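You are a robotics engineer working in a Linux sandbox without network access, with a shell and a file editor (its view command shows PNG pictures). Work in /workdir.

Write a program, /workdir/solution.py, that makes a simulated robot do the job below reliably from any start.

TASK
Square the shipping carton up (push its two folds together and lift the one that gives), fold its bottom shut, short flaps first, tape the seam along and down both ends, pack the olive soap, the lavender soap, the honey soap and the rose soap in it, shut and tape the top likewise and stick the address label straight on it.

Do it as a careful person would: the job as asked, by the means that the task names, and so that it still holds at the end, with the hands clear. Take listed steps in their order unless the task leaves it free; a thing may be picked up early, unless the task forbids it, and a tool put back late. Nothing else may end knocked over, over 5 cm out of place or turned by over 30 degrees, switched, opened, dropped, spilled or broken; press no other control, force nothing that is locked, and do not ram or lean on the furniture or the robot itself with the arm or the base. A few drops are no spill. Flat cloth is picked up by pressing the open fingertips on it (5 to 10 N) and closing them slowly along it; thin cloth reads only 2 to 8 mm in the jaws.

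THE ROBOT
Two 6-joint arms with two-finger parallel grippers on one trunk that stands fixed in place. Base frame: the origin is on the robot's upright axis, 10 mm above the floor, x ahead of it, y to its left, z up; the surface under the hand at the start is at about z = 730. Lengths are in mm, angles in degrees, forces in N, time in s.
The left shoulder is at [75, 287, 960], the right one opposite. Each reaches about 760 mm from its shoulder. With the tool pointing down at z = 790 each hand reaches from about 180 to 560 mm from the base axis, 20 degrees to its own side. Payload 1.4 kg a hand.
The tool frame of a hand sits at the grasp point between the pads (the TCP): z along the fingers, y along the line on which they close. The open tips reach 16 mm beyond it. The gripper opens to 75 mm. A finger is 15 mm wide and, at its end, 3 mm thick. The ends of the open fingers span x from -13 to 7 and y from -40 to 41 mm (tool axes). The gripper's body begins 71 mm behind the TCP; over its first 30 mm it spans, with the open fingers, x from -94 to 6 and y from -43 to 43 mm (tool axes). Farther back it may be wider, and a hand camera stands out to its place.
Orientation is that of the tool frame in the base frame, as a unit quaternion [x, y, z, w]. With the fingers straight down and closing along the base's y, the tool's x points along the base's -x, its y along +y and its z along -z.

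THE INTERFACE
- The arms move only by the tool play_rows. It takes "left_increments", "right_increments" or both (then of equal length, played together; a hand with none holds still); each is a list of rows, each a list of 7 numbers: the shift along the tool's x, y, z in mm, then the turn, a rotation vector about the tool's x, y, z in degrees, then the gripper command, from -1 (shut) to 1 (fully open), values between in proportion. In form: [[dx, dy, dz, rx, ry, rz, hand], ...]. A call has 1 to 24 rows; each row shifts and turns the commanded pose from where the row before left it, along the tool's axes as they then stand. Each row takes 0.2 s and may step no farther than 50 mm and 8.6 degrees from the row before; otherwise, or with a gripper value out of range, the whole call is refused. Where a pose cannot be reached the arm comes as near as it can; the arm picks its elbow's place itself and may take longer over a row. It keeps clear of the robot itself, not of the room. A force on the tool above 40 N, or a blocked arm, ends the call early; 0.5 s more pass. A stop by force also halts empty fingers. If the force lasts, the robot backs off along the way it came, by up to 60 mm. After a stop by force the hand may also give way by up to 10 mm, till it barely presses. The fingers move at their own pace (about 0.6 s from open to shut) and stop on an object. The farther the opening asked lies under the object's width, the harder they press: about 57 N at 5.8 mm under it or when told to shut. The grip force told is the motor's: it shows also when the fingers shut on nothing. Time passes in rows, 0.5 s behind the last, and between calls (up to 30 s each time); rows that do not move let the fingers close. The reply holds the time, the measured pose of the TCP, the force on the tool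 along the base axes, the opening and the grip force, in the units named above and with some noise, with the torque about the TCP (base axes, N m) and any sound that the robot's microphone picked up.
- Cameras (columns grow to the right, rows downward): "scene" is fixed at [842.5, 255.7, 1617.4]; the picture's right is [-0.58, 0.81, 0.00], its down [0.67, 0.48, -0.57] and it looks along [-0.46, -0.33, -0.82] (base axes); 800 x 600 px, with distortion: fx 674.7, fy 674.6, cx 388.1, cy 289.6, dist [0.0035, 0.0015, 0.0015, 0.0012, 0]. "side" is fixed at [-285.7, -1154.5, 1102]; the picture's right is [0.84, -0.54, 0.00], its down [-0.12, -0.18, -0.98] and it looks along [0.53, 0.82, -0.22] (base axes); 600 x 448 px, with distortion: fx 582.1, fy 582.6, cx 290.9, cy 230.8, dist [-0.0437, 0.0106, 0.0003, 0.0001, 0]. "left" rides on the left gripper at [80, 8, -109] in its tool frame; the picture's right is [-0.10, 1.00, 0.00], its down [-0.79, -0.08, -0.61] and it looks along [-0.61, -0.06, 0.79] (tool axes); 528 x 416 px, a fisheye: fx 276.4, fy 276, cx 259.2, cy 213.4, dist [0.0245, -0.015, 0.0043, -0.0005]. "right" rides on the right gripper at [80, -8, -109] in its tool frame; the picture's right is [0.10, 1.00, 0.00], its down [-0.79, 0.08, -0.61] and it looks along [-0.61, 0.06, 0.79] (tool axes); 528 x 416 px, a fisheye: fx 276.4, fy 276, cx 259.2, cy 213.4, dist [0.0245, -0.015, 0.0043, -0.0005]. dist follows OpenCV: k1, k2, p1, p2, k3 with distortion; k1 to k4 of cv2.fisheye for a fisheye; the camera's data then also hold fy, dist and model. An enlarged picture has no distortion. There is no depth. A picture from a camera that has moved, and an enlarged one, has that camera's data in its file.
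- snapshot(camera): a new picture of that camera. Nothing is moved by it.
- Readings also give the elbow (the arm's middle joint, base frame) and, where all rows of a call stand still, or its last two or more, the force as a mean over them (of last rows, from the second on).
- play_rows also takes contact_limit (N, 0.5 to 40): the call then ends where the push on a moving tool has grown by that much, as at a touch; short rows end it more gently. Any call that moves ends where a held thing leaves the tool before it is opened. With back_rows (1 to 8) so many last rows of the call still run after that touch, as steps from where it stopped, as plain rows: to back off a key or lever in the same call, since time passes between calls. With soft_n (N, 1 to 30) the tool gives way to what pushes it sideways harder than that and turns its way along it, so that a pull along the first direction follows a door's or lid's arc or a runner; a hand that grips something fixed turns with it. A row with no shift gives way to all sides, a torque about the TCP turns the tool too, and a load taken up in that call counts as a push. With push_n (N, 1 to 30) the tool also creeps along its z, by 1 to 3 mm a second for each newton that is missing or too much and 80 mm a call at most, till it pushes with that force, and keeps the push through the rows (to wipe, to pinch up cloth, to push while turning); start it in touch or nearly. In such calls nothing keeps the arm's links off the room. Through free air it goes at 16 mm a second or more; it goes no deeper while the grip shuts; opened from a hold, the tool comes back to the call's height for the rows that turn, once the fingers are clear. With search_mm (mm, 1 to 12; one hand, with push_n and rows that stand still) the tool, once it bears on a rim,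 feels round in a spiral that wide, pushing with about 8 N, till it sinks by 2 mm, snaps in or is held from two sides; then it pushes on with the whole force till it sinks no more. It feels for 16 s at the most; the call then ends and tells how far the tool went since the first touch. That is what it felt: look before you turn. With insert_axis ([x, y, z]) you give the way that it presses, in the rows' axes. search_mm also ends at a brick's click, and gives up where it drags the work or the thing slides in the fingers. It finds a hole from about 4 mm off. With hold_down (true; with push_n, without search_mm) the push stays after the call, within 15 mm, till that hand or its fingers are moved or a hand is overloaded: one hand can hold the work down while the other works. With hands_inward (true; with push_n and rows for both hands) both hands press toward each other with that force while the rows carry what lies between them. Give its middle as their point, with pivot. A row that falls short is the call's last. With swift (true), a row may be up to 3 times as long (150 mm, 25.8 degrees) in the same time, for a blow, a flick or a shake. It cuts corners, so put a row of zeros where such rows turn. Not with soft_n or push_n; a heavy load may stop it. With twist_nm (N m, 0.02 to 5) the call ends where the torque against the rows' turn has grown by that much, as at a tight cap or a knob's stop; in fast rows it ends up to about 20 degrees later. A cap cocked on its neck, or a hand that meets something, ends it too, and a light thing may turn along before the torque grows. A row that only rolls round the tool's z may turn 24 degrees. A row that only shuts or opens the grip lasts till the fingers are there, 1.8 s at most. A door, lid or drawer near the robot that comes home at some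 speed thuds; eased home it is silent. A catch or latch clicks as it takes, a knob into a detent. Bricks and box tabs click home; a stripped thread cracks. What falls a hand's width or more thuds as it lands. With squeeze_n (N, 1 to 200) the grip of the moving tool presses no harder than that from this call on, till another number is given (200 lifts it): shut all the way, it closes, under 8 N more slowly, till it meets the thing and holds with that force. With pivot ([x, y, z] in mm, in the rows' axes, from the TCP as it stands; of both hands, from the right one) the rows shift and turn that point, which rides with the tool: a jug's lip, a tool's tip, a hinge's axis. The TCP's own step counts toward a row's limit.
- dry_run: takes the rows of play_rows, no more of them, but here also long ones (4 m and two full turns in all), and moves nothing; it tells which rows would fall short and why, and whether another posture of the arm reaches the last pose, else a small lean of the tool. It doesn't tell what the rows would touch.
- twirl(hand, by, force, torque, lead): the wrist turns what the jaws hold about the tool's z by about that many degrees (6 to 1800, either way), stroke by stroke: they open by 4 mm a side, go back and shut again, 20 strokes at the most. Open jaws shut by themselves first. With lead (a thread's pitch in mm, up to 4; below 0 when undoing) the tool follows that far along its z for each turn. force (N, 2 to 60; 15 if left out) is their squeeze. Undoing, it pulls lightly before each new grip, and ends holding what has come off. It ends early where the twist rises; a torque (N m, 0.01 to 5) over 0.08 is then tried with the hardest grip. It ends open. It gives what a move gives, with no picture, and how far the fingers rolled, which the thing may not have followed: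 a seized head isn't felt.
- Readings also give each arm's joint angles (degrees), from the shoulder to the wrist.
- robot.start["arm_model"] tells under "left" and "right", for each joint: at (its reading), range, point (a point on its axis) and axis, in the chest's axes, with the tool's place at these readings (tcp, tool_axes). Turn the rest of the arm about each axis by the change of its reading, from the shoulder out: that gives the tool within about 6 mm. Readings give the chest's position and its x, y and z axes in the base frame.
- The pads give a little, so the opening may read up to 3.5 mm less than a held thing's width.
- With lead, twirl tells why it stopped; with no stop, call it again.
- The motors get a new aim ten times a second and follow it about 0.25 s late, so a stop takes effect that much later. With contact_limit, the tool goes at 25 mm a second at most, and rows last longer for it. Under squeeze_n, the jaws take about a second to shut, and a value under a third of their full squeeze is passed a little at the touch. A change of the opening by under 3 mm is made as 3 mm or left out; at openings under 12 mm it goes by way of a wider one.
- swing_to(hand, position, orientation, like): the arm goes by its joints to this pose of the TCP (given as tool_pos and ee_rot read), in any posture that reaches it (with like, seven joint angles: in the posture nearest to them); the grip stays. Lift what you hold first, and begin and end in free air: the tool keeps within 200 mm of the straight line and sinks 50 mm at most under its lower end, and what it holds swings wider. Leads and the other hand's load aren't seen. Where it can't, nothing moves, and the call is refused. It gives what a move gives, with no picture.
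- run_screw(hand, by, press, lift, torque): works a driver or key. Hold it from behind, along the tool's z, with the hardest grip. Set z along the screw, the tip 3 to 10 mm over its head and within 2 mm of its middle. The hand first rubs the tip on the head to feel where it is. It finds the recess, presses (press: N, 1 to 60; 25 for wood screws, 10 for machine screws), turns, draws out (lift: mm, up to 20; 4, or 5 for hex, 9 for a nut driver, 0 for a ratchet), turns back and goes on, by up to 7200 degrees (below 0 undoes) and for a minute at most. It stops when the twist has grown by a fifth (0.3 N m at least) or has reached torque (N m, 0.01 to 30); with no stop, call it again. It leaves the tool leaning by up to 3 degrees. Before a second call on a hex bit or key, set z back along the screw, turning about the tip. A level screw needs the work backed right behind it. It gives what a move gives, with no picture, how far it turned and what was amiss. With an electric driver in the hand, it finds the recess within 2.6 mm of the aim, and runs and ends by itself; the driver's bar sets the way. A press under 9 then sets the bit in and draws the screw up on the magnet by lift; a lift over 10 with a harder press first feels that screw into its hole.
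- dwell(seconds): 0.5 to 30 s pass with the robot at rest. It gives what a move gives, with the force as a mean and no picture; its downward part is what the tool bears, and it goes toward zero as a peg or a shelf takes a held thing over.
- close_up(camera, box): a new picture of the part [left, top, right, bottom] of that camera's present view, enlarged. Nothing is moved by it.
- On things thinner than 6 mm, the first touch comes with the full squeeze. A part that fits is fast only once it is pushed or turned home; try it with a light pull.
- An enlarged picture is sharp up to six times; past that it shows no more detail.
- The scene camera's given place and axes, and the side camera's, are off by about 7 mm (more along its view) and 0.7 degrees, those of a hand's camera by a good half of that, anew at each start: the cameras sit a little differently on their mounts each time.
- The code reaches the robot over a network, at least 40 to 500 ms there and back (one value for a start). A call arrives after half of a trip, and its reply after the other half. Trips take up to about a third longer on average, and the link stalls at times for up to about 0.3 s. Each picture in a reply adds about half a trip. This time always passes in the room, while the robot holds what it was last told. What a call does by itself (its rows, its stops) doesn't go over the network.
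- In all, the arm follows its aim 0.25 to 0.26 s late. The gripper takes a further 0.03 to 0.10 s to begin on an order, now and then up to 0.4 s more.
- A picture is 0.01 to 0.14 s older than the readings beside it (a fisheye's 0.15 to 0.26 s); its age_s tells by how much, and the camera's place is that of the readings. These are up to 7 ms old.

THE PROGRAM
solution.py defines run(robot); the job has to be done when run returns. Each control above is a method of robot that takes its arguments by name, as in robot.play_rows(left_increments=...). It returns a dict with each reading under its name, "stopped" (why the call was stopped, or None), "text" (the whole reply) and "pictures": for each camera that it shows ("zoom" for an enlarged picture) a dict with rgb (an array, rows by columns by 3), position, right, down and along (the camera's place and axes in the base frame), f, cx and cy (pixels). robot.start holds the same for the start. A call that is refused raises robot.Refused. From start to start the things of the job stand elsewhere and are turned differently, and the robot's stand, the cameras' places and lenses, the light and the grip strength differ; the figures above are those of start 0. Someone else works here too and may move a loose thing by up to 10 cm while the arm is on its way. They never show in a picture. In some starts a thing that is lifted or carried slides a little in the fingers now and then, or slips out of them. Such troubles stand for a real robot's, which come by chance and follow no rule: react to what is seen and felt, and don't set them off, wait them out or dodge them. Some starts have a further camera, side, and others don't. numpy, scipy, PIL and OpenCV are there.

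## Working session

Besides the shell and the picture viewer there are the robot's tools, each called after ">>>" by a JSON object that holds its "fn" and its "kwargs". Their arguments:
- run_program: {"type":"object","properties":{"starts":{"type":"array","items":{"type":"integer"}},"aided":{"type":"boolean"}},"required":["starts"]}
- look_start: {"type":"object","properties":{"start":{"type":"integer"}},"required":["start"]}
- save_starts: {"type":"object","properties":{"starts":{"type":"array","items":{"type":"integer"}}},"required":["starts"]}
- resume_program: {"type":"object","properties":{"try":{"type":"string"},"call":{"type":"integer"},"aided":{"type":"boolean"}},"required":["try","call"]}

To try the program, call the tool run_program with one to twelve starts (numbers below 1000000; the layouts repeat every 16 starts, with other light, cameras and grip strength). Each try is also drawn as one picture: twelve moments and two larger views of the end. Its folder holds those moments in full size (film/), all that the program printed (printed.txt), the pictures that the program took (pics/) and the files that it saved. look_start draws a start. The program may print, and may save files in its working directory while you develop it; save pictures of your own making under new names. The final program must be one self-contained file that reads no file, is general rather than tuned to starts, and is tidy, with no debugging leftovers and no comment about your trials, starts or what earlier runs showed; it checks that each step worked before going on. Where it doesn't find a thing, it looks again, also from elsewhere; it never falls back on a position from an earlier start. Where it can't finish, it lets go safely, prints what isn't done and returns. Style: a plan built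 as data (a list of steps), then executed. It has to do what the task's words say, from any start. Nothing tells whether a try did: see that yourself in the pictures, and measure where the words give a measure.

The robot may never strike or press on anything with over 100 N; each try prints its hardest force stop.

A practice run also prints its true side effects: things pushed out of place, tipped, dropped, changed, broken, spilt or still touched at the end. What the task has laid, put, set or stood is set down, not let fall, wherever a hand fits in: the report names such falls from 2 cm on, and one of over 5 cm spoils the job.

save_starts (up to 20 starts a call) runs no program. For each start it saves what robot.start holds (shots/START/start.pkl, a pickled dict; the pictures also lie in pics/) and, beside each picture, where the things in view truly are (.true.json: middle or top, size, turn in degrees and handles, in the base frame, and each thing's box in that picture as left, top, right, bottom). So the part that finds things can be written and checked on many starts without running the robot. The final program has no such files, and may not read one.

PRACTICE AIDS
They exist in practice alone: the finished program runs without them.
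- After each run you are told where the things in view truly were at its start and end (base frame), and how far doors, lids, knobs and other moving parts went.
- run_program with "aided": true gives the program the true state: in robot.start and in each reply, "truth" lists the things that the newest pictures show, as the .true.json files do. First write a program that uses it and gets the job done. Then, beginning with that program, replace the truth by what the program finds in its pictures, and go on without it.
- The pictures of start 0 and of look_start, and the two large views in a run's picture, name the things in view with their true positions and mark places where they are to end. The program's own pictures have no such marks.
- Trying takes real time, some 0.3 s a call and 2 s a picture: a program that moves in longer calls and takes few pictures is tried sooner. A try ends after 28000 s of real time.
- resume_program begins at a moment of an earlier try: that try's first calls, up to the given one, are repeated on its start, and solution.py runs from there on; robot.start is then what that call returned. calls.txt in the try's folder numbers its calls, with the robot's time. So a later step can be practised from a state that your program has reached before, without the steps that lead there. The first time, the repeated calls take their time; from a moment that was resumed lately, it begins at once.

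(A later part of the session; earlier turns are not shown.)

View /workdir/dev/m.png

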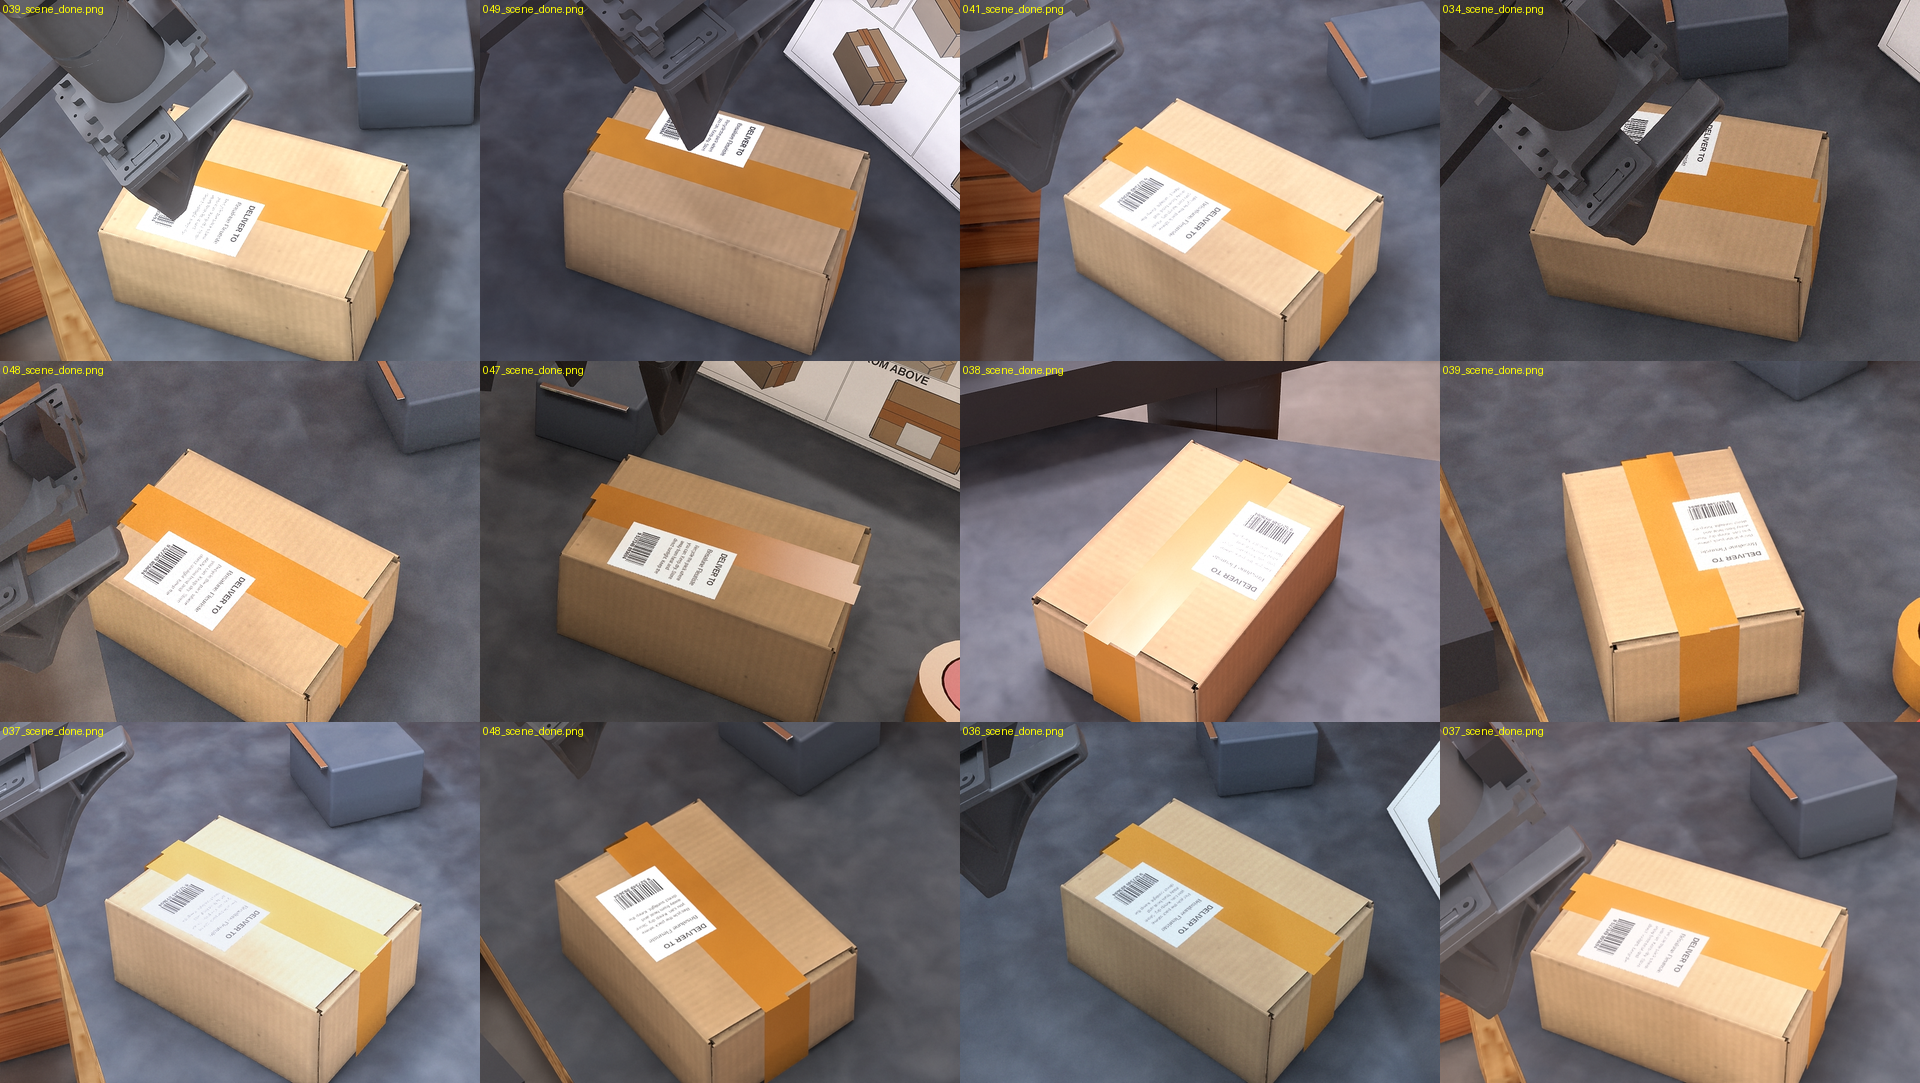

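```bash
cd /workdir; python3 dev/strip.py /workdir/solution.py; wc -l solution.py; grep -n "DEV_\|truth\|open(\|pickle\|imwrite\|\.save(" solution.py; grep -n "print(" solution.py; cp solution.py old/clean_106.py
```

```text
undefined []
unused [] attrs []
 local table_look {'bright'}
3211 lines; long []
twice []
3210 solution.py
3198:            print(f"Could not {what}: {mishap}")
3207:            print("Not done:", "; ".join(what for what, *_ in PLAN[k:]))
3210:    print("The carton is packed, taped and labelled.")
```

>>> {"fn": "run_program", "kwargs": {"starts": [240,241,242,243,244,245,246,247,248,249,250,251]}}

```text
start 240: the program ran to its end; ended at 1165 s after 606 calls; force stops 0; side effects: none; picture: runs/107_start240/film.png
truly, at the start (base frame, mm): shipping carton middle [339.0, -184.0, 747.0], turned -44.0 degrees; olive soap middle [295.0, 46.0, 762.0], turned -157.0 degrees; shipping carton inside top [312.0, -213.0, 824.0], turned -44.0 degrees; lavender soap middle [471.0, 208.0, 762.0], turned -164.0 degrees; honey soap middle [444.0, 40.0, 762.0], turned -55.0 degrees; rose soap middle [320.0, 248.0, 762.0], turned 90.0 degrees; address label middle [560.0, 27.0, 821.0], turned -119.0 degrees; shipping carton left wall middle [314.0, -160.0, 754.0], turned to 2.0 degrees (shut 90.0, open 0.0); shipping carton left top flap middle [369.0, -102.0, 754.0], turned to 0.0 degrees (shut 90.0, open 0.0); shipping carton left bottom flap middle [258.0, -217.0, 754.0], turned to 0.0 degrees (shut 90.0, open 0.0); shipping carton front top flap middle [397.0, -124.0, 747.0], turned to 0.0 degrees (shut 90.0, open 0.0); shipping carton front bottom flap middle [281.0, -245.0, 747.0], turned to 0.0 degrees (shut 90.0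, open 0.0); shipping carton back wall middle [447.0, -289.0, 756.0], turned to 178.0 degrees (shut 90.0, open 0.0); shipping carton back top flap middle [505.0, -228.0, 756.0], turned to 0.0 degrees (shut 90.0, open 0.0); shipping carton back bottom flap middle [389.0, -349.0, 756.0], turned to 0.0 degrees (shut 90.0, open 0.0); shipping carton right wall middle [472.0, -313.0, 750.0], turned to 2.0 degrees (shut 90.0, open 0.0)
truly, at the end (base frame, mm): shipping carton middle [508.0, -134.0, 793.0], turned -53.0 degrees; olive soap middle [499.0, -222.0, 769.0], turned -53.0 degrees; shipping carton inside top [447.0, -180.0, 753.0], turned -53.0 degrees; lavender soap middle [428.0, -134.0, 769.0], turned -51.0 degrees; honey soap middle [489.0, -224.0, 802.0], turned -53.0 degrees; rose soap middle [423.0, -137.0, 802.0], turned -51.0 degrees; address label middle [403.0, -186.0, 841.0], turned -142.0 degrees; shipping carton back top flap middle [421.0, -209.0, 838.0], turned to 90.2 degrees (shut 90.0, open 0.0); shipping carton back wall middle [390.0, -232.0, 793.0], turned to 92.6 degrees (shut 90.0, open 0.0); shipping carton right top flap middle [493.0, -243.0, 835.0], turned to 89.9 degrees (shut 90.0, open 0.0); shipping carton left top flap middle [406.0, -124.0, 835.0], turned to 89.9 degrees (shut 90.0, open 0.0); shipping carton front top flap middle [478.0, -157.0, 839.0], turned to 90.2 degrees (shut 90.0, open 0.0); shipping carton back bottom flap middle [421.0, -209.0, 747.0], turned to 90.0 degrees (shut 90.0, open 0.0); shipping carton right wall middle [517.0, -272.0, 793.0], turned to 87.4 degrees (shut 90.0, open 0.0); shipping carton left wall middle [381.0, -94.0, 793.0], turned to 87.4 degrees (shut 90.0, open 0.0); shipping carton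 right bottom flap middle [493.0, -243.0, 751.0], turned to 89.7 degrees (shut 90.0, open 0.0)
truly, parts that move: shipping carton left wall turns from 90 (shut) to 0 (open) degrees: 2 at the start, 2 to 134.4 on the way, 87.4 at the end; shipping carton left top flap turns from 90 (shut) to 0 (open) degrees: 0 at the start, 0 to 101 on the way, 89.9 at the end; shipping carton left bottom flap turns from 90 (shut) to 0 (open) degrees: 0 at the start, 0 to 123.8 on the way, 89.7 at the end; shipping carton front top flap turns from 90 (shut) to 0 (open) degrees: 0 at the start, -1.6 to 90.3 on the way, 90.2 at the end; shipping carton front bottom flap turns from 90 (shut) to 0 (open) degrees: 0 at the start, -1.8 to 90.3 on the way, 90 at the end; shipping carton back wall turns from 90 (shut) to 0 (open) degrees: 178 at the start, 45.6 to 178 on the way, 92.6 at the end; shipping carton back top flap turns from 90 (shut) to 0 (open) degrees: 0 at the start, -2.8 to 90.3 on the way, 90.2 at the end; shipping carton back bottom flap turns from 90 (shut) to 0 (open) degrees: 0 at the start, -5.1 to 90.3 on the way, 90 at the end
The carton is packed, taped and labelled.

start 241: the program ran to its end; ended at 710 s after 369 calls; force stops 0; side effects: none; picture: runs/107_start241/film.png
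truly, at the start (base frame, mm): shipping carton middle [369.0, -261.0, 737.0], turned -77.0 degrees; olive soap middle [380.0, -52.0, 751.0], turned -85.0 degrees; shipping carton inside top [331.0, -270.0, 813.0], turned -77.0 degrees; lavender soap middle [382.0, 39.0, 751.0], turned -7.0 degrees; honey soap middle [490.0, -16.0, 751.0], turned -8.0 degrees; rose soap middle [453.0, 138.0, 751.0], turned -119.0 degrees; address label middle [627.0, -72.0, 810.0], turned -121.0 degrees; shipping carton left wall middle [361.0, -227.0, 743.0], turned to 2.0 degrees (shut 90.0, open 0.0); shipping carton left bottom flap middle [283.0, -245.0, 743.0], turned to 0.0 degrees (shut 90.0, open 0.0); shipping carton front bottom flap middle [288.0, -280.0, 737.0], turned to 0.0 degrees (shut 90.0, open 0.0); shipping carton left top flap middle [439.0, -208.0, 743.0], turned to 0.0 degrees (shut 90.0, open 0.0); shipping carton front top flap middle [451.0, -242.0, 737.0], turned to 0.0 degrees (shut 90.0, open 0.0); shipping carton back wall middle [404.0, -407.0, 746.0], turned to 178.0 degrees (shut 90.0, open 0.0); shipping carton back bottom flap middle [322.0, -426.0, 746.0], turned to 0.0 degrees (shut 90.0, open 0.0); shipping carton back top flap middle [485.0, -387.0, 746.0], turned to 0.0 degrees (shut 90.0, open 0.0); shipping carton right wall middle [412.0, -441.0, 739.0], turned to 2.0 degrees (shut 90.0, open 0.0)
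truly, at the end (base frame, mm): shipping carton middle [360.0, -206.0, 856.0], turned -60.0 degrees; olive soap middle [380.0, 222.0, 751.0], turned 69.0 degrees; shipping carton inside top [426.0, -167.0, 896.0], turned -60.0 degrees; lavender soap middle [361.0, 87.0, 751.0], turned -90.0 degrees; honey soap middle [541.0, 222.0, 751.0], turned 50.0 degrees; rose soap middle [453.0, 138.0, 751.0], turned -119.0 degrees; address label middle [627.0, -72.0, 810.0], turned -121.0 degrees; shipping carton front bottom flap middle [386.0, -191.0, 925.0], turned to 53.0 degrees (shut 90.0, open 0.0); shipping carton right bottom flap middle [466.0, -233.0, 899.0], turned to 88.7 degrees (shut 90.0, open 0.0); shipping carton left bottom flap middle [389.0, -107.0, 899.0], turned to 88.7 degrees (shut 90.0, open 0.0); shipping carton back bottom flap middle [469.0, -149.0, 925.0], turned to 52.6 degrees (shut 90.0, open 0.0); shipping carton right wall middle [484.0, -267.0, 856.0], turned to 87.5 degrees (shut 90.0, open 0.0); shipping carton front top flap middle [360.0, -206.0, 773.0], turned to 1.0 degrees (shut 90.0, open 0.0); shipping carton left wall middle [371.0, -74.0, 856.0], turned to 87.5 degrees (shut 90.0, open 0.0); shipping carton back wall middle [495.0, -134.0, 856.0], turned to 92.5 degrees (shut 90.0, open 0.0); shipping carton right top flap middle [484.0, -267.0, 777.0], turned to 0.0 degrees (shut 90.0, open 0.0)
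truly, parts that move: shipping carton left wall turns from 90 (shut) to 0 (open) degrees: 2 at the start, 2 to 135 on the way, 87.5 at the end; shipping carton left bottom flap turns from 90 (shut) to 0 (open) degrees: 0 at the start, 0 to 115 on the way, 88.7 at the end; shipping carton front bottom flap turns from 90 (shut) to 0 (open) degrees: 0 at the start, -1.9 to 90.3 on the way, 53 at the end; shipping carton left top flap turns from 90 (shut) to 0 (open) degrees: 0 at the start, 0 to 3.5 on the way, 1.2 at the end; shipping carton front top flap turns from 90 (shut) to 0 (open) degrees: 0 at the start, -0.5 to 1.4 on the way, 1 at the end; shipping carton back wall turns from 90 (shut) to 0 (open) degrees: 178 at the start, 45 to 178 on the way, 92.5 at the end; shipping carton back bottom flap turns from 90 (shut) to 0 (open) degrees: 0 at the start, -5.6 to 90.3 on the way, 52.6 at the end; shipping carton back top flap turns from 90 (shut) to 0 (open) degrees: 0 at the start, 0 to 3.7 on the way, 0.3 at the end
Could not tape the bottom: stopped in row 10 (right hand): the held thing left the tool; the commanded pose is now the measured one
Could not tape the bottom: no hand can move the gun
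Could not tape the bottom: no hand can move the gun
Could not tape the bottom: no hand can move the gun
Could not tape the bottom: no hand can move the gun
Could not tape the bottom: no hand can move the gun
Could not tape the bottom: no hand can move the gun
Could not tape the bottom: no hand can move the gun
Not done: tape the bottom; lay the tape gun aside; roll the carton onto its side; stand the carton on its bottom; bring the carton near the soaps; pack soap 1 of 4; pack soap 2 of 4; pack soap 3 of 4; pack soap 4 of 4; bring the carton back before the hands; fold the first short top flap; fold the second short top flap; fold the long top flaps; tape the top; lay the tape gun aside; stick the label on; smooth the label down; put the tape gun back

start 242: the program ran to its end; ended at 1243 s after 698 calls; force stops 0; side effects: none; picture: runs/107_start242/film.png
truly, at the start (base frame, mm): shipping carton middle [495.0, -113.0, 747.0], turned -82.0 degrees; olive soap middle [378.0, 62.0, 762.0], turned 11.0 degrees; shipping carton inside top [456.0, -119.0, 824.0], turned -82.0 degrees; lavender soap middle [336.0, 229.0, 762.0], turned -124.0 degrees; honey soap middle [502.0, 80.0, 762.0], turned 4.0 degrees; rose soap middle [489.0, 169.0, 762.0], turned 10.0 degrees; address label middle [604.0, 130.0, 820.0], turned -82.0 degrees; shipping carton left bottom flap middle [411.0, -90.0, 753.0], turned to 0.0 degrees (shut 90.0, open 0.0); shipping carton front bottom flap middle [412.0, -125.0, 747.0], turned to 0.0 degrees (shut 90.0, open 0.0); shipping carton left wall middle [490.0, -78.0, 753.0], turned to 2.0 degrees (shut 90.0, open 0.0); shipping carton back bottom flap middle [434.0, -274.0, 756.0], turned to 0.0 degrees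 (shut 90.0, open 0.0); label feeder middle [641.0, 136.0, 783.0], turned -82.0 degrees; shipping carton right bottom flap middle [443.0, -308.0, 749.0], turned to -0.0 degrees (shut 90.0, open 0.0); shipping carton left top flap middle [569.0, -67.0, 753.0], turned to 0.0 degrees (shut 90.0, open 0.0); shipping carton back wall middle [517.0, -261.0, 756.0], turned to 178.0 degrees (shut 90.0, open 0.0); shipping carton front top flap middle [578.0, -101.0, 747.0], turned to 0.0 degrees (shut 90.0, open 0.0)
truly, at the end (base frame, mm): shipping carton middle [535.0, -101.0, 792.0], turned -51.0 degrees; olive soap middle [521.0, -183.0, 769.0], turned 131.0 degrees; shipping carton inside top [475.0, -149.0, 753.0], turned -51.0 degrees; lavender soap middle [449.0, -106.0, 769.0], turned -50.0 degrees; honey soap middle [519.0, -193.0, 802.0], turned 130.0 degrees; rose soap middle [450.0, -108.0, 802.0], turned 131.0 degrees; address label middle [432.0, -154.0, 840.0], turned -141.0 degrees; shipping carton back top flap middle [449.0, -179.0, 838.0], turned to 90.2 degrees (shut 90.0, open 0.0); shipping carton back wall middle [420.0, -203.0, 792.0], turned to 92.6 degrees (shut 90.0, open 0.0); shipping carton right top flap middle [522.0, -210.0, 834.0], turned to 89.9 degrees (shut 90.0, open 0.0); shipping carton left top flap middle [432.0, -94.0, 834.0], turned to 89.9 degrees (shut 90.0, open 0.0); shipping carton front top flap middle [505.0, -125.0, 838.0], turned to 90.2 degrees (shut 90.0, open 0.0); shipping carton back bottom flap middle [449.0, -179.0, 747.0], turned to 90.0 degrees (shut 90.0, open 0.0); shipping carton right wall middle [548.0, -239.0, 792.0], turned to 87.4 degrees (shut 90.0, open 0.0); shipping carton left wall middle [407.0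, -65.0, 792.0], turned to 87.4 degrees (shut 90.0, open 0.0); shipping carton right bottom flap middle [522.0, -210.0, 751.0], turned to 89.7 degrees (shut 90.0, open 0.0)
truly, parts that move: shipping carton left bottom flap turns from 90 (shut) to 0 (open) degrees: 0 at the start, 0 to 124.1 on the way, 89.7 at the end; shipping carton front bottom flap turns from 90 (shut) to 0 (open) degrees: 0 at the start, -1.7 to 90.3 on the way, 90 at the end; shipping carton left wall turns from 90 (shut) to 0 (open) degrees: 2 at the start, 2 to 135 on the way, 87.4 at the end; shipping carton back bottom flap turns from 90 (shut) to 0 (open) degrees: 0 at the start, -4.3 to 90.3 on the way, 90 at the end; shipping carton right bottom flap turns from 90 (shut) to 0 (open) degrees: -0 at the start, -0 to 129.7 on the way, 89.7 at the end; shipping carton left top flap turns from 90 (shut) to 0 (open) degrees: 0 at the start, 0 to 101 on the way, 89.9 at the end; shipping carton back wall turns from 90 (shut) to 0 (open) degrees: 178 at the start, 45 to 178 on the way, 92.6 at the end; shipping carton front top flap turns from 90 (shut) to 0 (open) degrees: 0 at the start, -1.4 to 90.3 on the way, 90.2 at the end
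Could not tape the bottom: the tape gun has slid in the fingers
Could not pack soap 2 of 4: stopped in row 3 (left hand): the held thing left the tool; the commanded pose is now the measured one
The carton is packed, taped and labelled.

start 243: the program ran to its end; ended at 1236 s after 662 calls; force stops 0; side effects: none; picture: runs/107_start243/film.png
truly, at the start (base frame, mm): olive soap middle [543.0, 121.0, 753.0], turned 179.0 degrees; shipping carton inside top [476.0, -257.0, 815.0], turned -105.0 degrees; lavender soap middle [307.0, -134.0, 753.0], turned -113.0 degrees; honey soap middle [420.0, -49.0, 753.0], turned 175.0 degrees; rose soap middle [399.0, 103.0, 753.0], turned 24.0 degrees; address label middle [560.0, -14.0, 811.0], turned -110.0 degrees; shipping carton left bottom flap middle [446.0, -213.0, 745.0], turned to 0.0 degrees (shut 90.0, open 0.0); shipping carton front bottom flap middle [434.0, -245.0, 738.0], turned to 0.0 degrees (shut 90.0, open 0.0); shipping carton back bottom flap middle [395.0, -390.0, 747.0], turned to 0.0 degrees (shut 90.0, open 0.0); shipping carton left wall middle [524.0, -233.0, 745.0], turned to 2.0 degrees (shut 90.0, open 0.0); shipping carton right bottom flap middle [389.0, -425.0, 741.0], turned to -0.0 degrees (shut 90.0, open 0.0); shipping carton back wall middle [476.0, -412.0, 747.0], turned to 178.0 degrees (shut 90.0, open 0.0); label feeder middle [595.0, -27.0, 774.0], turned -110.0 degrees; shipping carton left top flap middle [601.0, -254.0, 745.0], turned to 0.0 degrees (shut 90.0, open 0.0); shipping carton right wall middle [466.0, -446.0, 741.0], turned to 2.0 degrees (shut 90.0, open 0.0); shipping carton front top flap middle [595.0, -289.0, 738.0], turned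 to 0.0 degrees (shut 90.0, open 0.0)
truly, at the end (base frame, mm): shipping carton middle [490.0, -164.0, 784.0], turned -54.0 degrees; olive soap middle [474.0, -248.0, 760.0], turned 126.0 degrees; shipping carton inside top [427.0, -208.0, 744.0], turned -54.0 degrees; lavender soap middle [408.0, -163.0, 760.0], turned 128.0 degrees; honey soap middle [478.0, -246.0, 793.0], turned 122.0 degrees; rose soap middle [413.0, -161.0, 793.0], turned -51.0 degrees; address label middle [382.0, -210.0, 831.0], turned -144.0 degrees; shipping carton back top flap middle [400.0, -236.0, 829.0], turned to 90.2 degrees (shut 90.0, open 0.0); shipping carton back wall middle [369.0, -258.0, 784.0], turned to 92.6 degrees (shut 90.0, open 0.0); shipping carton right top flap middle [471.0, -272.0, 826.0], turned to 89.9 degrees (shut 90.0, open 0.0); shipping carton left top flap middle [388.0, -150.0, 826.0], turned to 89.9 degrees (shut 90.0, open 0.0); shipping carton front top flap middle [459.0, -186.0, 829.0], turned to 90.2 degrees (shut 90.0, open 0.0); shipping carton left wall middle [364.0, -120.0, 784.0], turned to 87.4 degrees (shut 90.0, open 0.0); shipping carton right wall middle [494.0, -302.0, 784.0], turned to 87.4 degrees (shut 90.0, open 0.0); shipping carton back bottom flap middle [400.0, -236.0, 738.0], turned to 90.0 degrees (shut 90.0, open 0.0); shipping carton right bottom flap middle [471.0, -272.0, 742.0], turned to 89.7 degrees (shut 90.0, open 0.0)
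truly, parts that move: shipping carton left bottom flap turns from 90 (shut) to 0 (open) degrees: 0 at the start, 0 to 118 on the way, 89.7 at the end; shipping carton front bottom flap turns from 90 (shut) to 0 (open) degrees: 0 at the start, -1.7 to 90.3 on the way, 90 at the end; shipping carton back bottom flap turns from 90 (shut) to 0 (open) degrees: 0 at the start, -7.4 to 90.3 on the way, 90 at the end; shipping carton left wall turns from 90 (shut) to 0 (open) degrees: 2 at the start, 2 to 133.9 on the way, 87.4 at the end; shipping carton right bottom flap turns from 90 (shut) to 0 (open) degrees: -0 at the start, -0 to 129.3 on the way, 89.7 at the end; shipping carton back wall turns from 90 (shut) to 0 (open) degrees: 178 at the start, 46.1 to 178 on the way, 92.6 at the end; shipping carton left top flap turns from 90 (shut) to 0 (open) degrees: 0 at the start, 0 to 101 on the way, 89.9 at the end; shipping carton right wall turns from 90 (shut) to 0 (open) degrees: 2 at the start, 2 to 133.9 on the way, 87.4 at the end
Could not move the soaps out of the way: the lavender has been moved
The carton is packed, taped and labelled.

start 244: the program ran to its end; ended at 1447 s after 748 calls; force stops 0; side effects: none; picture: runs/107_start244/film.png
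truly, at the start (base frame, mm): shipping carton middle [359.0, -79.0, 734.0], turned -89.0 degrees; olive soap middle [266.0, 109.0, 749.0], turned 4.0 degrees; shipping carton inside top [320.0, -80.0, 811.0], turned -89.0 degrees; lavender soap middle [244.0, 250.0, 749.0], turned -32.0 degrees; honey soap middle [393.0, 88.0, 749.0], turned 168.0 degrees; rose soap middle [474.0, 269.0, 749.0], turned 86.0 degrees; address label middle [498.0, 149.0, 807.0], turned -89.0 degrees; shipping carton left bottom flap middle [279.0, -45.0, 741.0], turned to 0.0 degrees (shut 90.0, open 0.0); shipping carton front bottom flap middle [276.0, -80.0, 734.0], turned to 0.0 degrees (shut 90.0, open 0.0); shipping carton left wall middle [359.0, -44.0, 741.0], turned to 2.0 degrees (shut 90.0, open 0.0); shipping carton back bottom flap middle [279.0, -230.0, 743.0], turned to 0.0 degrees (shut 90.0, open 0.0); shipping carton left top flap middle [439.0, -42.0, 741.0], turned to 0.0 degrees (shut 90.0, open 0.0); shipping carton front top flap middle [443.0, -77.0, 734.0], turned to 0.0 degrees (shut 90.0, open 0.0); shipping carton back wall middle [362.0, -229.0, 743.0], turned to 178.0 degrees (shut 90.0, open 0.0); shipping carton right bottom flap middle [283.0, -265.0, 737.0], turned to -0.0 degrees (shut 90.0, open 0.0); shipping carton right wall middle [363.0, -264.0, 737.0], turned to 2.0 degrees (shut 90.0, open 0.0)
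truly, at the end (base frame, mm): shipping carton middle [516.0, -145.0, 780.0], turned -50.0 degrees; olive soap middle [505.0, -229.0, 756.0], turned 130.0 degrees; shipping carton inside top [457.0, -194.0, 740.0], turned -50.0 degrees; lavender soap middle [437.0, -145.0, 756.0], turned -51.0 degrees; honey soap middle [511.0, -230.0, 789.0], turned -52.0 degrees; rose soap middle [442.0, -142.0, 789.0], turned -52.0 degrees; address label middle [411.0, -200.0, 827.0], turned -141.0 degrees; shipping carton back top flap middle [432.0, -224.0, 825.0], turned to 90.2 degrees (shut 90.0, open 0.0); shipping carton back wall middle [402.0, -248.0, 780.0], turned to 92.6 degrees (shut 90.0, open 0.0); shipping carton left top flap middle [414.0, -139.0, 822.0], turned to 89.9 degrees (shut 90.0, open 0.0); shipping carton right top flap middle [505.0, -254.0, 822.0], turned to 89.9 degrees (shut 90.0, open 0.0); shipping carton front top flap middle [487.0, -169.0, 825.0], turned to 90.2 degrees (shut 90.0, open 0.0); shipping carton left wall middle [388.0, -110.0, 780.0], turned to 87.4 degrees (shut 90.0, open 0.0); shipping carton back bottom flap middle [432.0, -224.0, 734.0], turned to 90.0 degrees (shut 90.0, open 0.0); shipping carton right wall middle [531.0, -282.0, 780.0], turned to 87.4 degrees (shut 90.0, open 0.0); shipping carton left bottom flap middle [414.0, -139.0, 738.0], turned to 89.7 degrees (shut 90.0, open 0.0)
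truly, parts that move: shipping carton left bottom flap turns from 90 (shut) to 0 (open) degrees: 0 at the start, 0 to 121.8 on the way, 89.7 at the end; shipping carton front bottom flap turns from 90 (shut) to 0 (open) degrees: 0 at the start, -1.8 to 90.3 on the way, 90 at the end; shipping carton left wall turns from 90 (shut) to 0 (open) degrees: 2 at the start, 2 to 135 on the way, 87.4 at the end; shipping carton back bottom flap turns from 90 (shut) to 0 (open) degrees: 0 at the start, -5.7 to 90.3 on the way, 90 at the end; shipping carton left top flap turns from 90 (shut) to 0 (open) degrees: 0 at the start, 0 to 101 on the way, 89.9 at the end; shipping carton front top flap turns from 90 (shut) to 0 (open) degrees: 0 at the start, -1.7 to 90.3 on the way, 90.2 at the end; shipping carton back wall turns from 90 (shut) to 0 (open) degrees: 178 at the start, 45 to 178 on the way, 92.6 at the end; shipping carton right bottom flap turns from 90 (shut) to 0 (open) degrees: -0 at the start, -0 to 132.4 on the way, 89.7 at the end
Could not find the things: the leaflet is not to be seen
Could not move the soaps out of the way: the honey is not to be seen
The carton is packed, taped and labelled.

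start 245: the program ran to its end; ended at 1019 s after 441 calls; force stops 0; side effects: none; picture: runs/107_start245/film.png
truly, at the start (base frame, mm): shipping carton middle [401.0, -272.0, 732.0], turned -91.0 degrees; olive soap middle [611.0, -16.0, 747.0], turned 19.0 degrees; shipping carton inside top [361.0, -271.0, 809.0], turned -91.0 degrees; lavender soap middle [478.0, 59.0, 747.0], turned -28.0 degrees; honey soap middle [386.0, 126.0, 747.0], turned -104.0 degrees; rose soap middle [430.0, -64.0, 747.0], turned -99.0 degrees; address label middle [609.0, -186.0, 806.0], turned -88.0 degrees; shipping carton left bottom flap middle [322.0, -235.0, 739.0], turned to 0.0 degrees (shut 90.0, open 0.0); shipping carton front bottom flap middle [317.0, -270.0, 732.0], turned to 0.0 degrees (shut 90.0, open 0.0); shipping carton left wall middle [402.0, -237.0, 739.0], turned to 2.0 degrees (shut 90.0, open 0.0); shipping carton left top flap middle [482.0, -239.0, 739.0], turned to 0.0 degrees (shut 90.0, open 0.0); shipping carton back bottom flap middle [314.0, -420.0, 741.0], turned to 0.0 degrees (shut 90.0, open 0.0); shipping carton front top flap middle [485.0, -274.0, 732.0], turned to 0.0 degrees (shut 90.0, open 0.0); shipping carton back wall middle [397.0, -422.0, 741.0], turned to 178.0 degrees (shut 90.0, open 0.0); shipping carton right bottom flap middle [317.0, -455.0, 735.0], turned to -0.0 degrees (shut 90.0, open 0.0); shipping carton right wall middle [397.0, -457.0, 735.0], turned to 2.0 degrees (shut 90.0, open 0.0)
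truly, at the end (base frame, mm): shipping carton middle [344.0, -253.0, 852.0], turned -61.0 degrees; olive soap middle [456.0, 234.0, 747.0], turned 69.0 degrees; shipping carton inside top [411.0, -216.0, 892.0], turned -61.0 degrees; lavender soap middle [536.0, 195.0, 747.0], turned 70.0 degrees; honey soap middle [621.0, 117.0, 747.0], turned -32.0 degrees; rose soap middle [657.0, 239.0, 747.0], turned -9.0 degrees; address label middle [609.0, -186.0, 806.0], turned -88.0 degrees; shipping carton front bottom flap middle [370.0, -238.0, 921.0], turned to 52.9 degrees (shut 90.0, open 0.0); shipping carton right bottom flap middle [449.0, -282.0, 895.0], turned to 88.7 degrees (shut 90.0, open 0.0); shipping carton left bottom flap middle [376.0, -155.0, 895.0], turned to 88.7 degrees (shut 90.0, open 0.0); shipping carton back bottom flap middle [454.0, -199.0, 921.0], turned to 52.7 degrees (shut 90.0, open 0.0); shipping carton right wall middle [467.0, -316.0, 852.0], turned to 87.7 degrees (shut 90.0, open 0.0); shipping carton left wall middle [359.0, -120.0, 852.0], turned to 87.7 degrees (shut 90.0, open 0.0); shipping carton front top flap middle [344.0, -253.0, 768.0], turned to 0.8 degrees (shut 90.0, open 0.0); shipping carton back wall middle [481.0, -184.0, 852.0], turned to 92.3 degrees (shut 90.0, open 0.0); shipping carton right top flap middle [466.0, -316.0, 772.0], turned to 0.0 degrees (shut 90.0, open 0.0)
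truly, parts that move: shipping carton left bottom flap turns from 90 (shut) to 0 (open) degrees: 0 at the start, 0 to 114.5 on the way, 88.7 at the end; shipping carton front bottom flap turns from 90 (shut) to 0 (open) degrees: 0 at the start, -1.8 to 90.3 on the way, 52.9 at the end; shipping carton left wall turns from 90 (shut) to 0 (open) degrees: 2 at the start, 2 to 133.9 on the way, 87.7 at the end; shipping carton left top flap turns from 90 (shut) to 0 (open) degrees: 0 at the start, -0.5 to 4.7 on the way, -0.5 at the end; shipping carton back bottom flap turns from 90 (shut) to 0 (open) degrees: 0 at the start, -6.5 to 90.3 on the way, 52.7 at the end; shipping carton front top flap turns from 90 (shut) to 0 (open) degrees: 0 at the start, -2.9 to 1.2 on the way, 0.8 at the end; shipping carton back wall turns from 90 (shut) to 0 (open) degrees: 178 at the start, 46.1 to 178 on the way, 92.3 at the end; shipping carton right bottom flap turns from 90 (shut) to 0 (open) degrees: -0 at the start, -0.1 to 112 on the way, 88.7 at the end
Could not stand the carton bottom up: the carton does not stay square
Could not stand the carton bottom up: the left hand has no clear way to the fold
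Could not tape the bottom: stopped in row 15 (right hand): the held thing left the tool; the commanded pose is now the measured one
Could not tape the bottom: no hand can move the gun
Could not tape the bottom: no hand can move the gun
Could not tape the bottom: no hand can move the gun
Could not tape the bottom: no hand can move the gun
Could not tape the bottom: no hand can move the gun
Could not tape the bottom: no hand can move the gun
Could not tape the bottom: no hand can move the gun
Not done: tape the bottom; lay the tape gun aside; roll the carton onto its side; stand the carton on its bottom; bring the carton near the soaps; pack soap 1 of 4; pack soap 2 of 4; pack soap 3 of 4; pack soap 4 of 4; bring the carton back before the hands; fold the first short top flap; fold the second short top flap; fold the long top flaps; tape the top; lay the tape gun aside; stick the label on; smooth the label down; put the tape gun back

start 246: the program ran to its end; ended at 1352 s after 710 calls; force stops 0; side effects: none; picture: runs/107_start246/film.png
truly, at the start (base frame, mm): shipping carton middle [485.0, -192.0, 746.0], turned -54.0 degrees; olive soap middle [400.0, 18.0, 761.0], turned 35.0 degrees; shipping carton inside top [453.0, -215.0, 823.0], turned -54.0 degrees; lavender soap middle [531.0, 23.0, 761.0], turned -22.0 degrees; honey soap middle [545.0, 197.0, 761.0], turned -164.0 degrees; rose soap middle [573.0, 100.0, 761.0], turned -12.0 degrees; address label middle [650.0, -14.0, 819.0], turned -88.0 degrees; shipping carton left bottom flap middle [400.0, -211.0, 753.0], turned to 0.0 degrees (shut 90.0, open 0.0); shipping carton left wall middle [464.0, -164.0, 753.0], turned to 2.0 degrees (shut 90.0, open 0.0); shipping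 carton front bottom flap middle [418.0, -242.0, 746.0], turned to 0.0 degrees (shut 90.0, open 0.0); shipping carton left top flap middle [529.0, -116.0, 753.0], turned to 0.0 degrees (shut 90.0, open 0.0); shipping carton front top flap middle [553.0, -142.0, 746.0], turned to 0.0 degrees (shut 90.0, open 0.0); shipping carton back bottom flap middle [506.0, -363.0, 755.0], turned to 0.0 degrees (shut 90.0, open 0.0); shipping carton back wall middle [574.0, -313.0, 755.0], turned to 178.0 degrees (shut 90.0, open 0.0); shipping carton right bottom flap middle [530.0, -389.0, 749.0], turned to -0.0 degrees (shut 90.0, open 0.0); shipping carton back top flap middle [641.0, -263.0, 755.0], turned to 0.0 degrees (shut 90.0, open 0.0)
truly, at the end (base frame, mm): shipping carton middle [529.0, -141.0, 792.0], turned -52.0 degrees; olive soap middle [519.0, -221.0, 768.0], turned 129.0 degrees; shipping carton inside top [468.0, -188.0, 752.0], turned -52.0 degrees; lavender soap middle [445.0, -140.0, 768.0], turned 129.0 degrees; honey soap middle [512.0, -231.0, 801.0], turned 127.0 degrees; rose soap middle [444.0, -147.0, 801.0], turned 129.0 degrees; address label middle [418.0, -190.0, 839.0], turned -142.0 degrees; shipping carton back top flap middle [442.0, -217.0, 837.0], turned to 90.2 degrees (shut 90.0, open 0.0); shipping carton back wall middle [412.0, -240.0, 792.0], turned to 92.6 degrees (shut 90.0, open 0.0); shipping carton left top flap middle [426.0, -131.0, 834.0], turned to 89.9 degrees (shut 90.0, open 0.0); shipping carton right top flap middle [514.0, -250.0, 834.0], turned to 89.9 degrees (shut 90.0, open 0.0); shipping carton front top flap middle [499.0, -164.0, 837.0], turned to 90.2 degrees (shut 90.0, open 0.0); shipping carton back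 bottom flap middle [442.0, -217.0, 746.0], turned to 90.0 degrees (shut 90.0, open 0.0); shipping carton left wall middle [401.0, -102.0, 792.0], turned to 87.4 degrees (shut 90.0, open 0.0); shipping carton right wall middle [539.0, -279.0, 792.0], turned to 87.4 degrees (shut 90.0, open 0.0); shipping carton left bottom flap middle [426.0, -131.0, 750.0], turned to 89.7 degrees (shut 90.0, open 0.0)
truly, parts that move: shipping carton left bottom flap turns from 90 (shut) to 0 (open) degrees: 0 at the start, 0 to 122.6 on the way, 89.7 at the end; shipping carton left wall turns from 90 (shut) to 0 (open) degrees: 2 at the start, 2 to 135 on the way, 87.4 at the end; shipping carton front bottom flap turns from 90 (shut) to 0 (open) degrees: 0 at the start, -1.9 to 90.3 on the way, 90 at the end; shipping carton left top flap turns from 90 (shut) to 0 (open) degrees: 0 at the start, 0 to 101 on the way, 89.9 at the end; shipping carton front top flap turns from 90 (shut) to 0 (open) degrees: 0 at the start, -1.5 to 90.3 on the way, 90.2 at the end; shipping carton back bottom flap turns from 90 (shut) to 0 (open) degrees: 0 at the start, -4.7 to 90.3 on the way, 90 at the end; shipping carton back wall turns from 90 (shut) to 0 (open) degrees: 178 at the start, 45 to 178 on the way, 92.6 at the end; shipping carton right bottom flap turns from 90 (shut) to 0 (open) degrees: -0 at the start, -0 to 128.3 on the way, 89.7 at the end
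Could not fold the second short bottom flap: a short flap is jammed
Could not pack soap 4 of 4: stopped in row 1 (left hand): the held thing left the tool; the commanded pose is now the measured one
The carton is packed, taped and labelled.

start 247: the program ran to its end; ended at 1184 s after 621 calls; force stops 0; side effects: none; picture: runs/107_start247/film.png
truly, at the start (base frame, mm): shipping carton middle [412.0, -76.0, 744.0], turned -89.0 degrees; olive soap middle [323.0, 152.0, 759.0], turned 177.0 degrees; shipping carton inside top [372.0, -76.0, 821.0], turned -89.0 degrees; lavender soap middle [348.0, 287.0, 759.0], turned -26.0 degrees; honey soap middle [444.0, 115.0, 759.0], turned -3.0 degrees; rose soap middle [493.0, 283.0, 759.0], turned -161.0 degrees; address label middle [551.0, 151.0, 817.0], turned -89.0 degrees; shipping carton left bottom flap middle [331.0, -42.0, 751.0], turned to 0.0 degrees (shut 90.0, open 0.0); shipping carton front bottom flap middle [328.0, -77.0, 744.0], turned to 0.0 degrees (shut 90.0, open 0.0); shipping carton left wall middle [411.0, -41.0, 751.0], turned to 2.0 degrees (shut 90.0, open 0.0); shipping carton back bottom flap middle [330.0, -227.0, 753.0], turned to 0.0 degrees (shut 90.0, open 0.0); shipping carton left top flap middle [491.0, -39.0, 751.0], turned to 0.0 degrees (shut 90.0, open 0.0); shipping carton front top flap middle [496.0, -74.0, 744.0], turned to 0.0 degrees (shut 90.0, open 0.0); shipping carton back wall middle [414.0, -226.0, 753.0], turned to 178.0 degrees (shut 90.0, open 0.0); shipping carton right bottom flap middle [335.0, -262.0, 747.0], turned to -0.0 degrees (shut 90.0, open 0.0); shipping carton right wall middle [415.0, -261.0, 747.0], turned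 to 2.0 degrees (shut 90.0, open 0.0)
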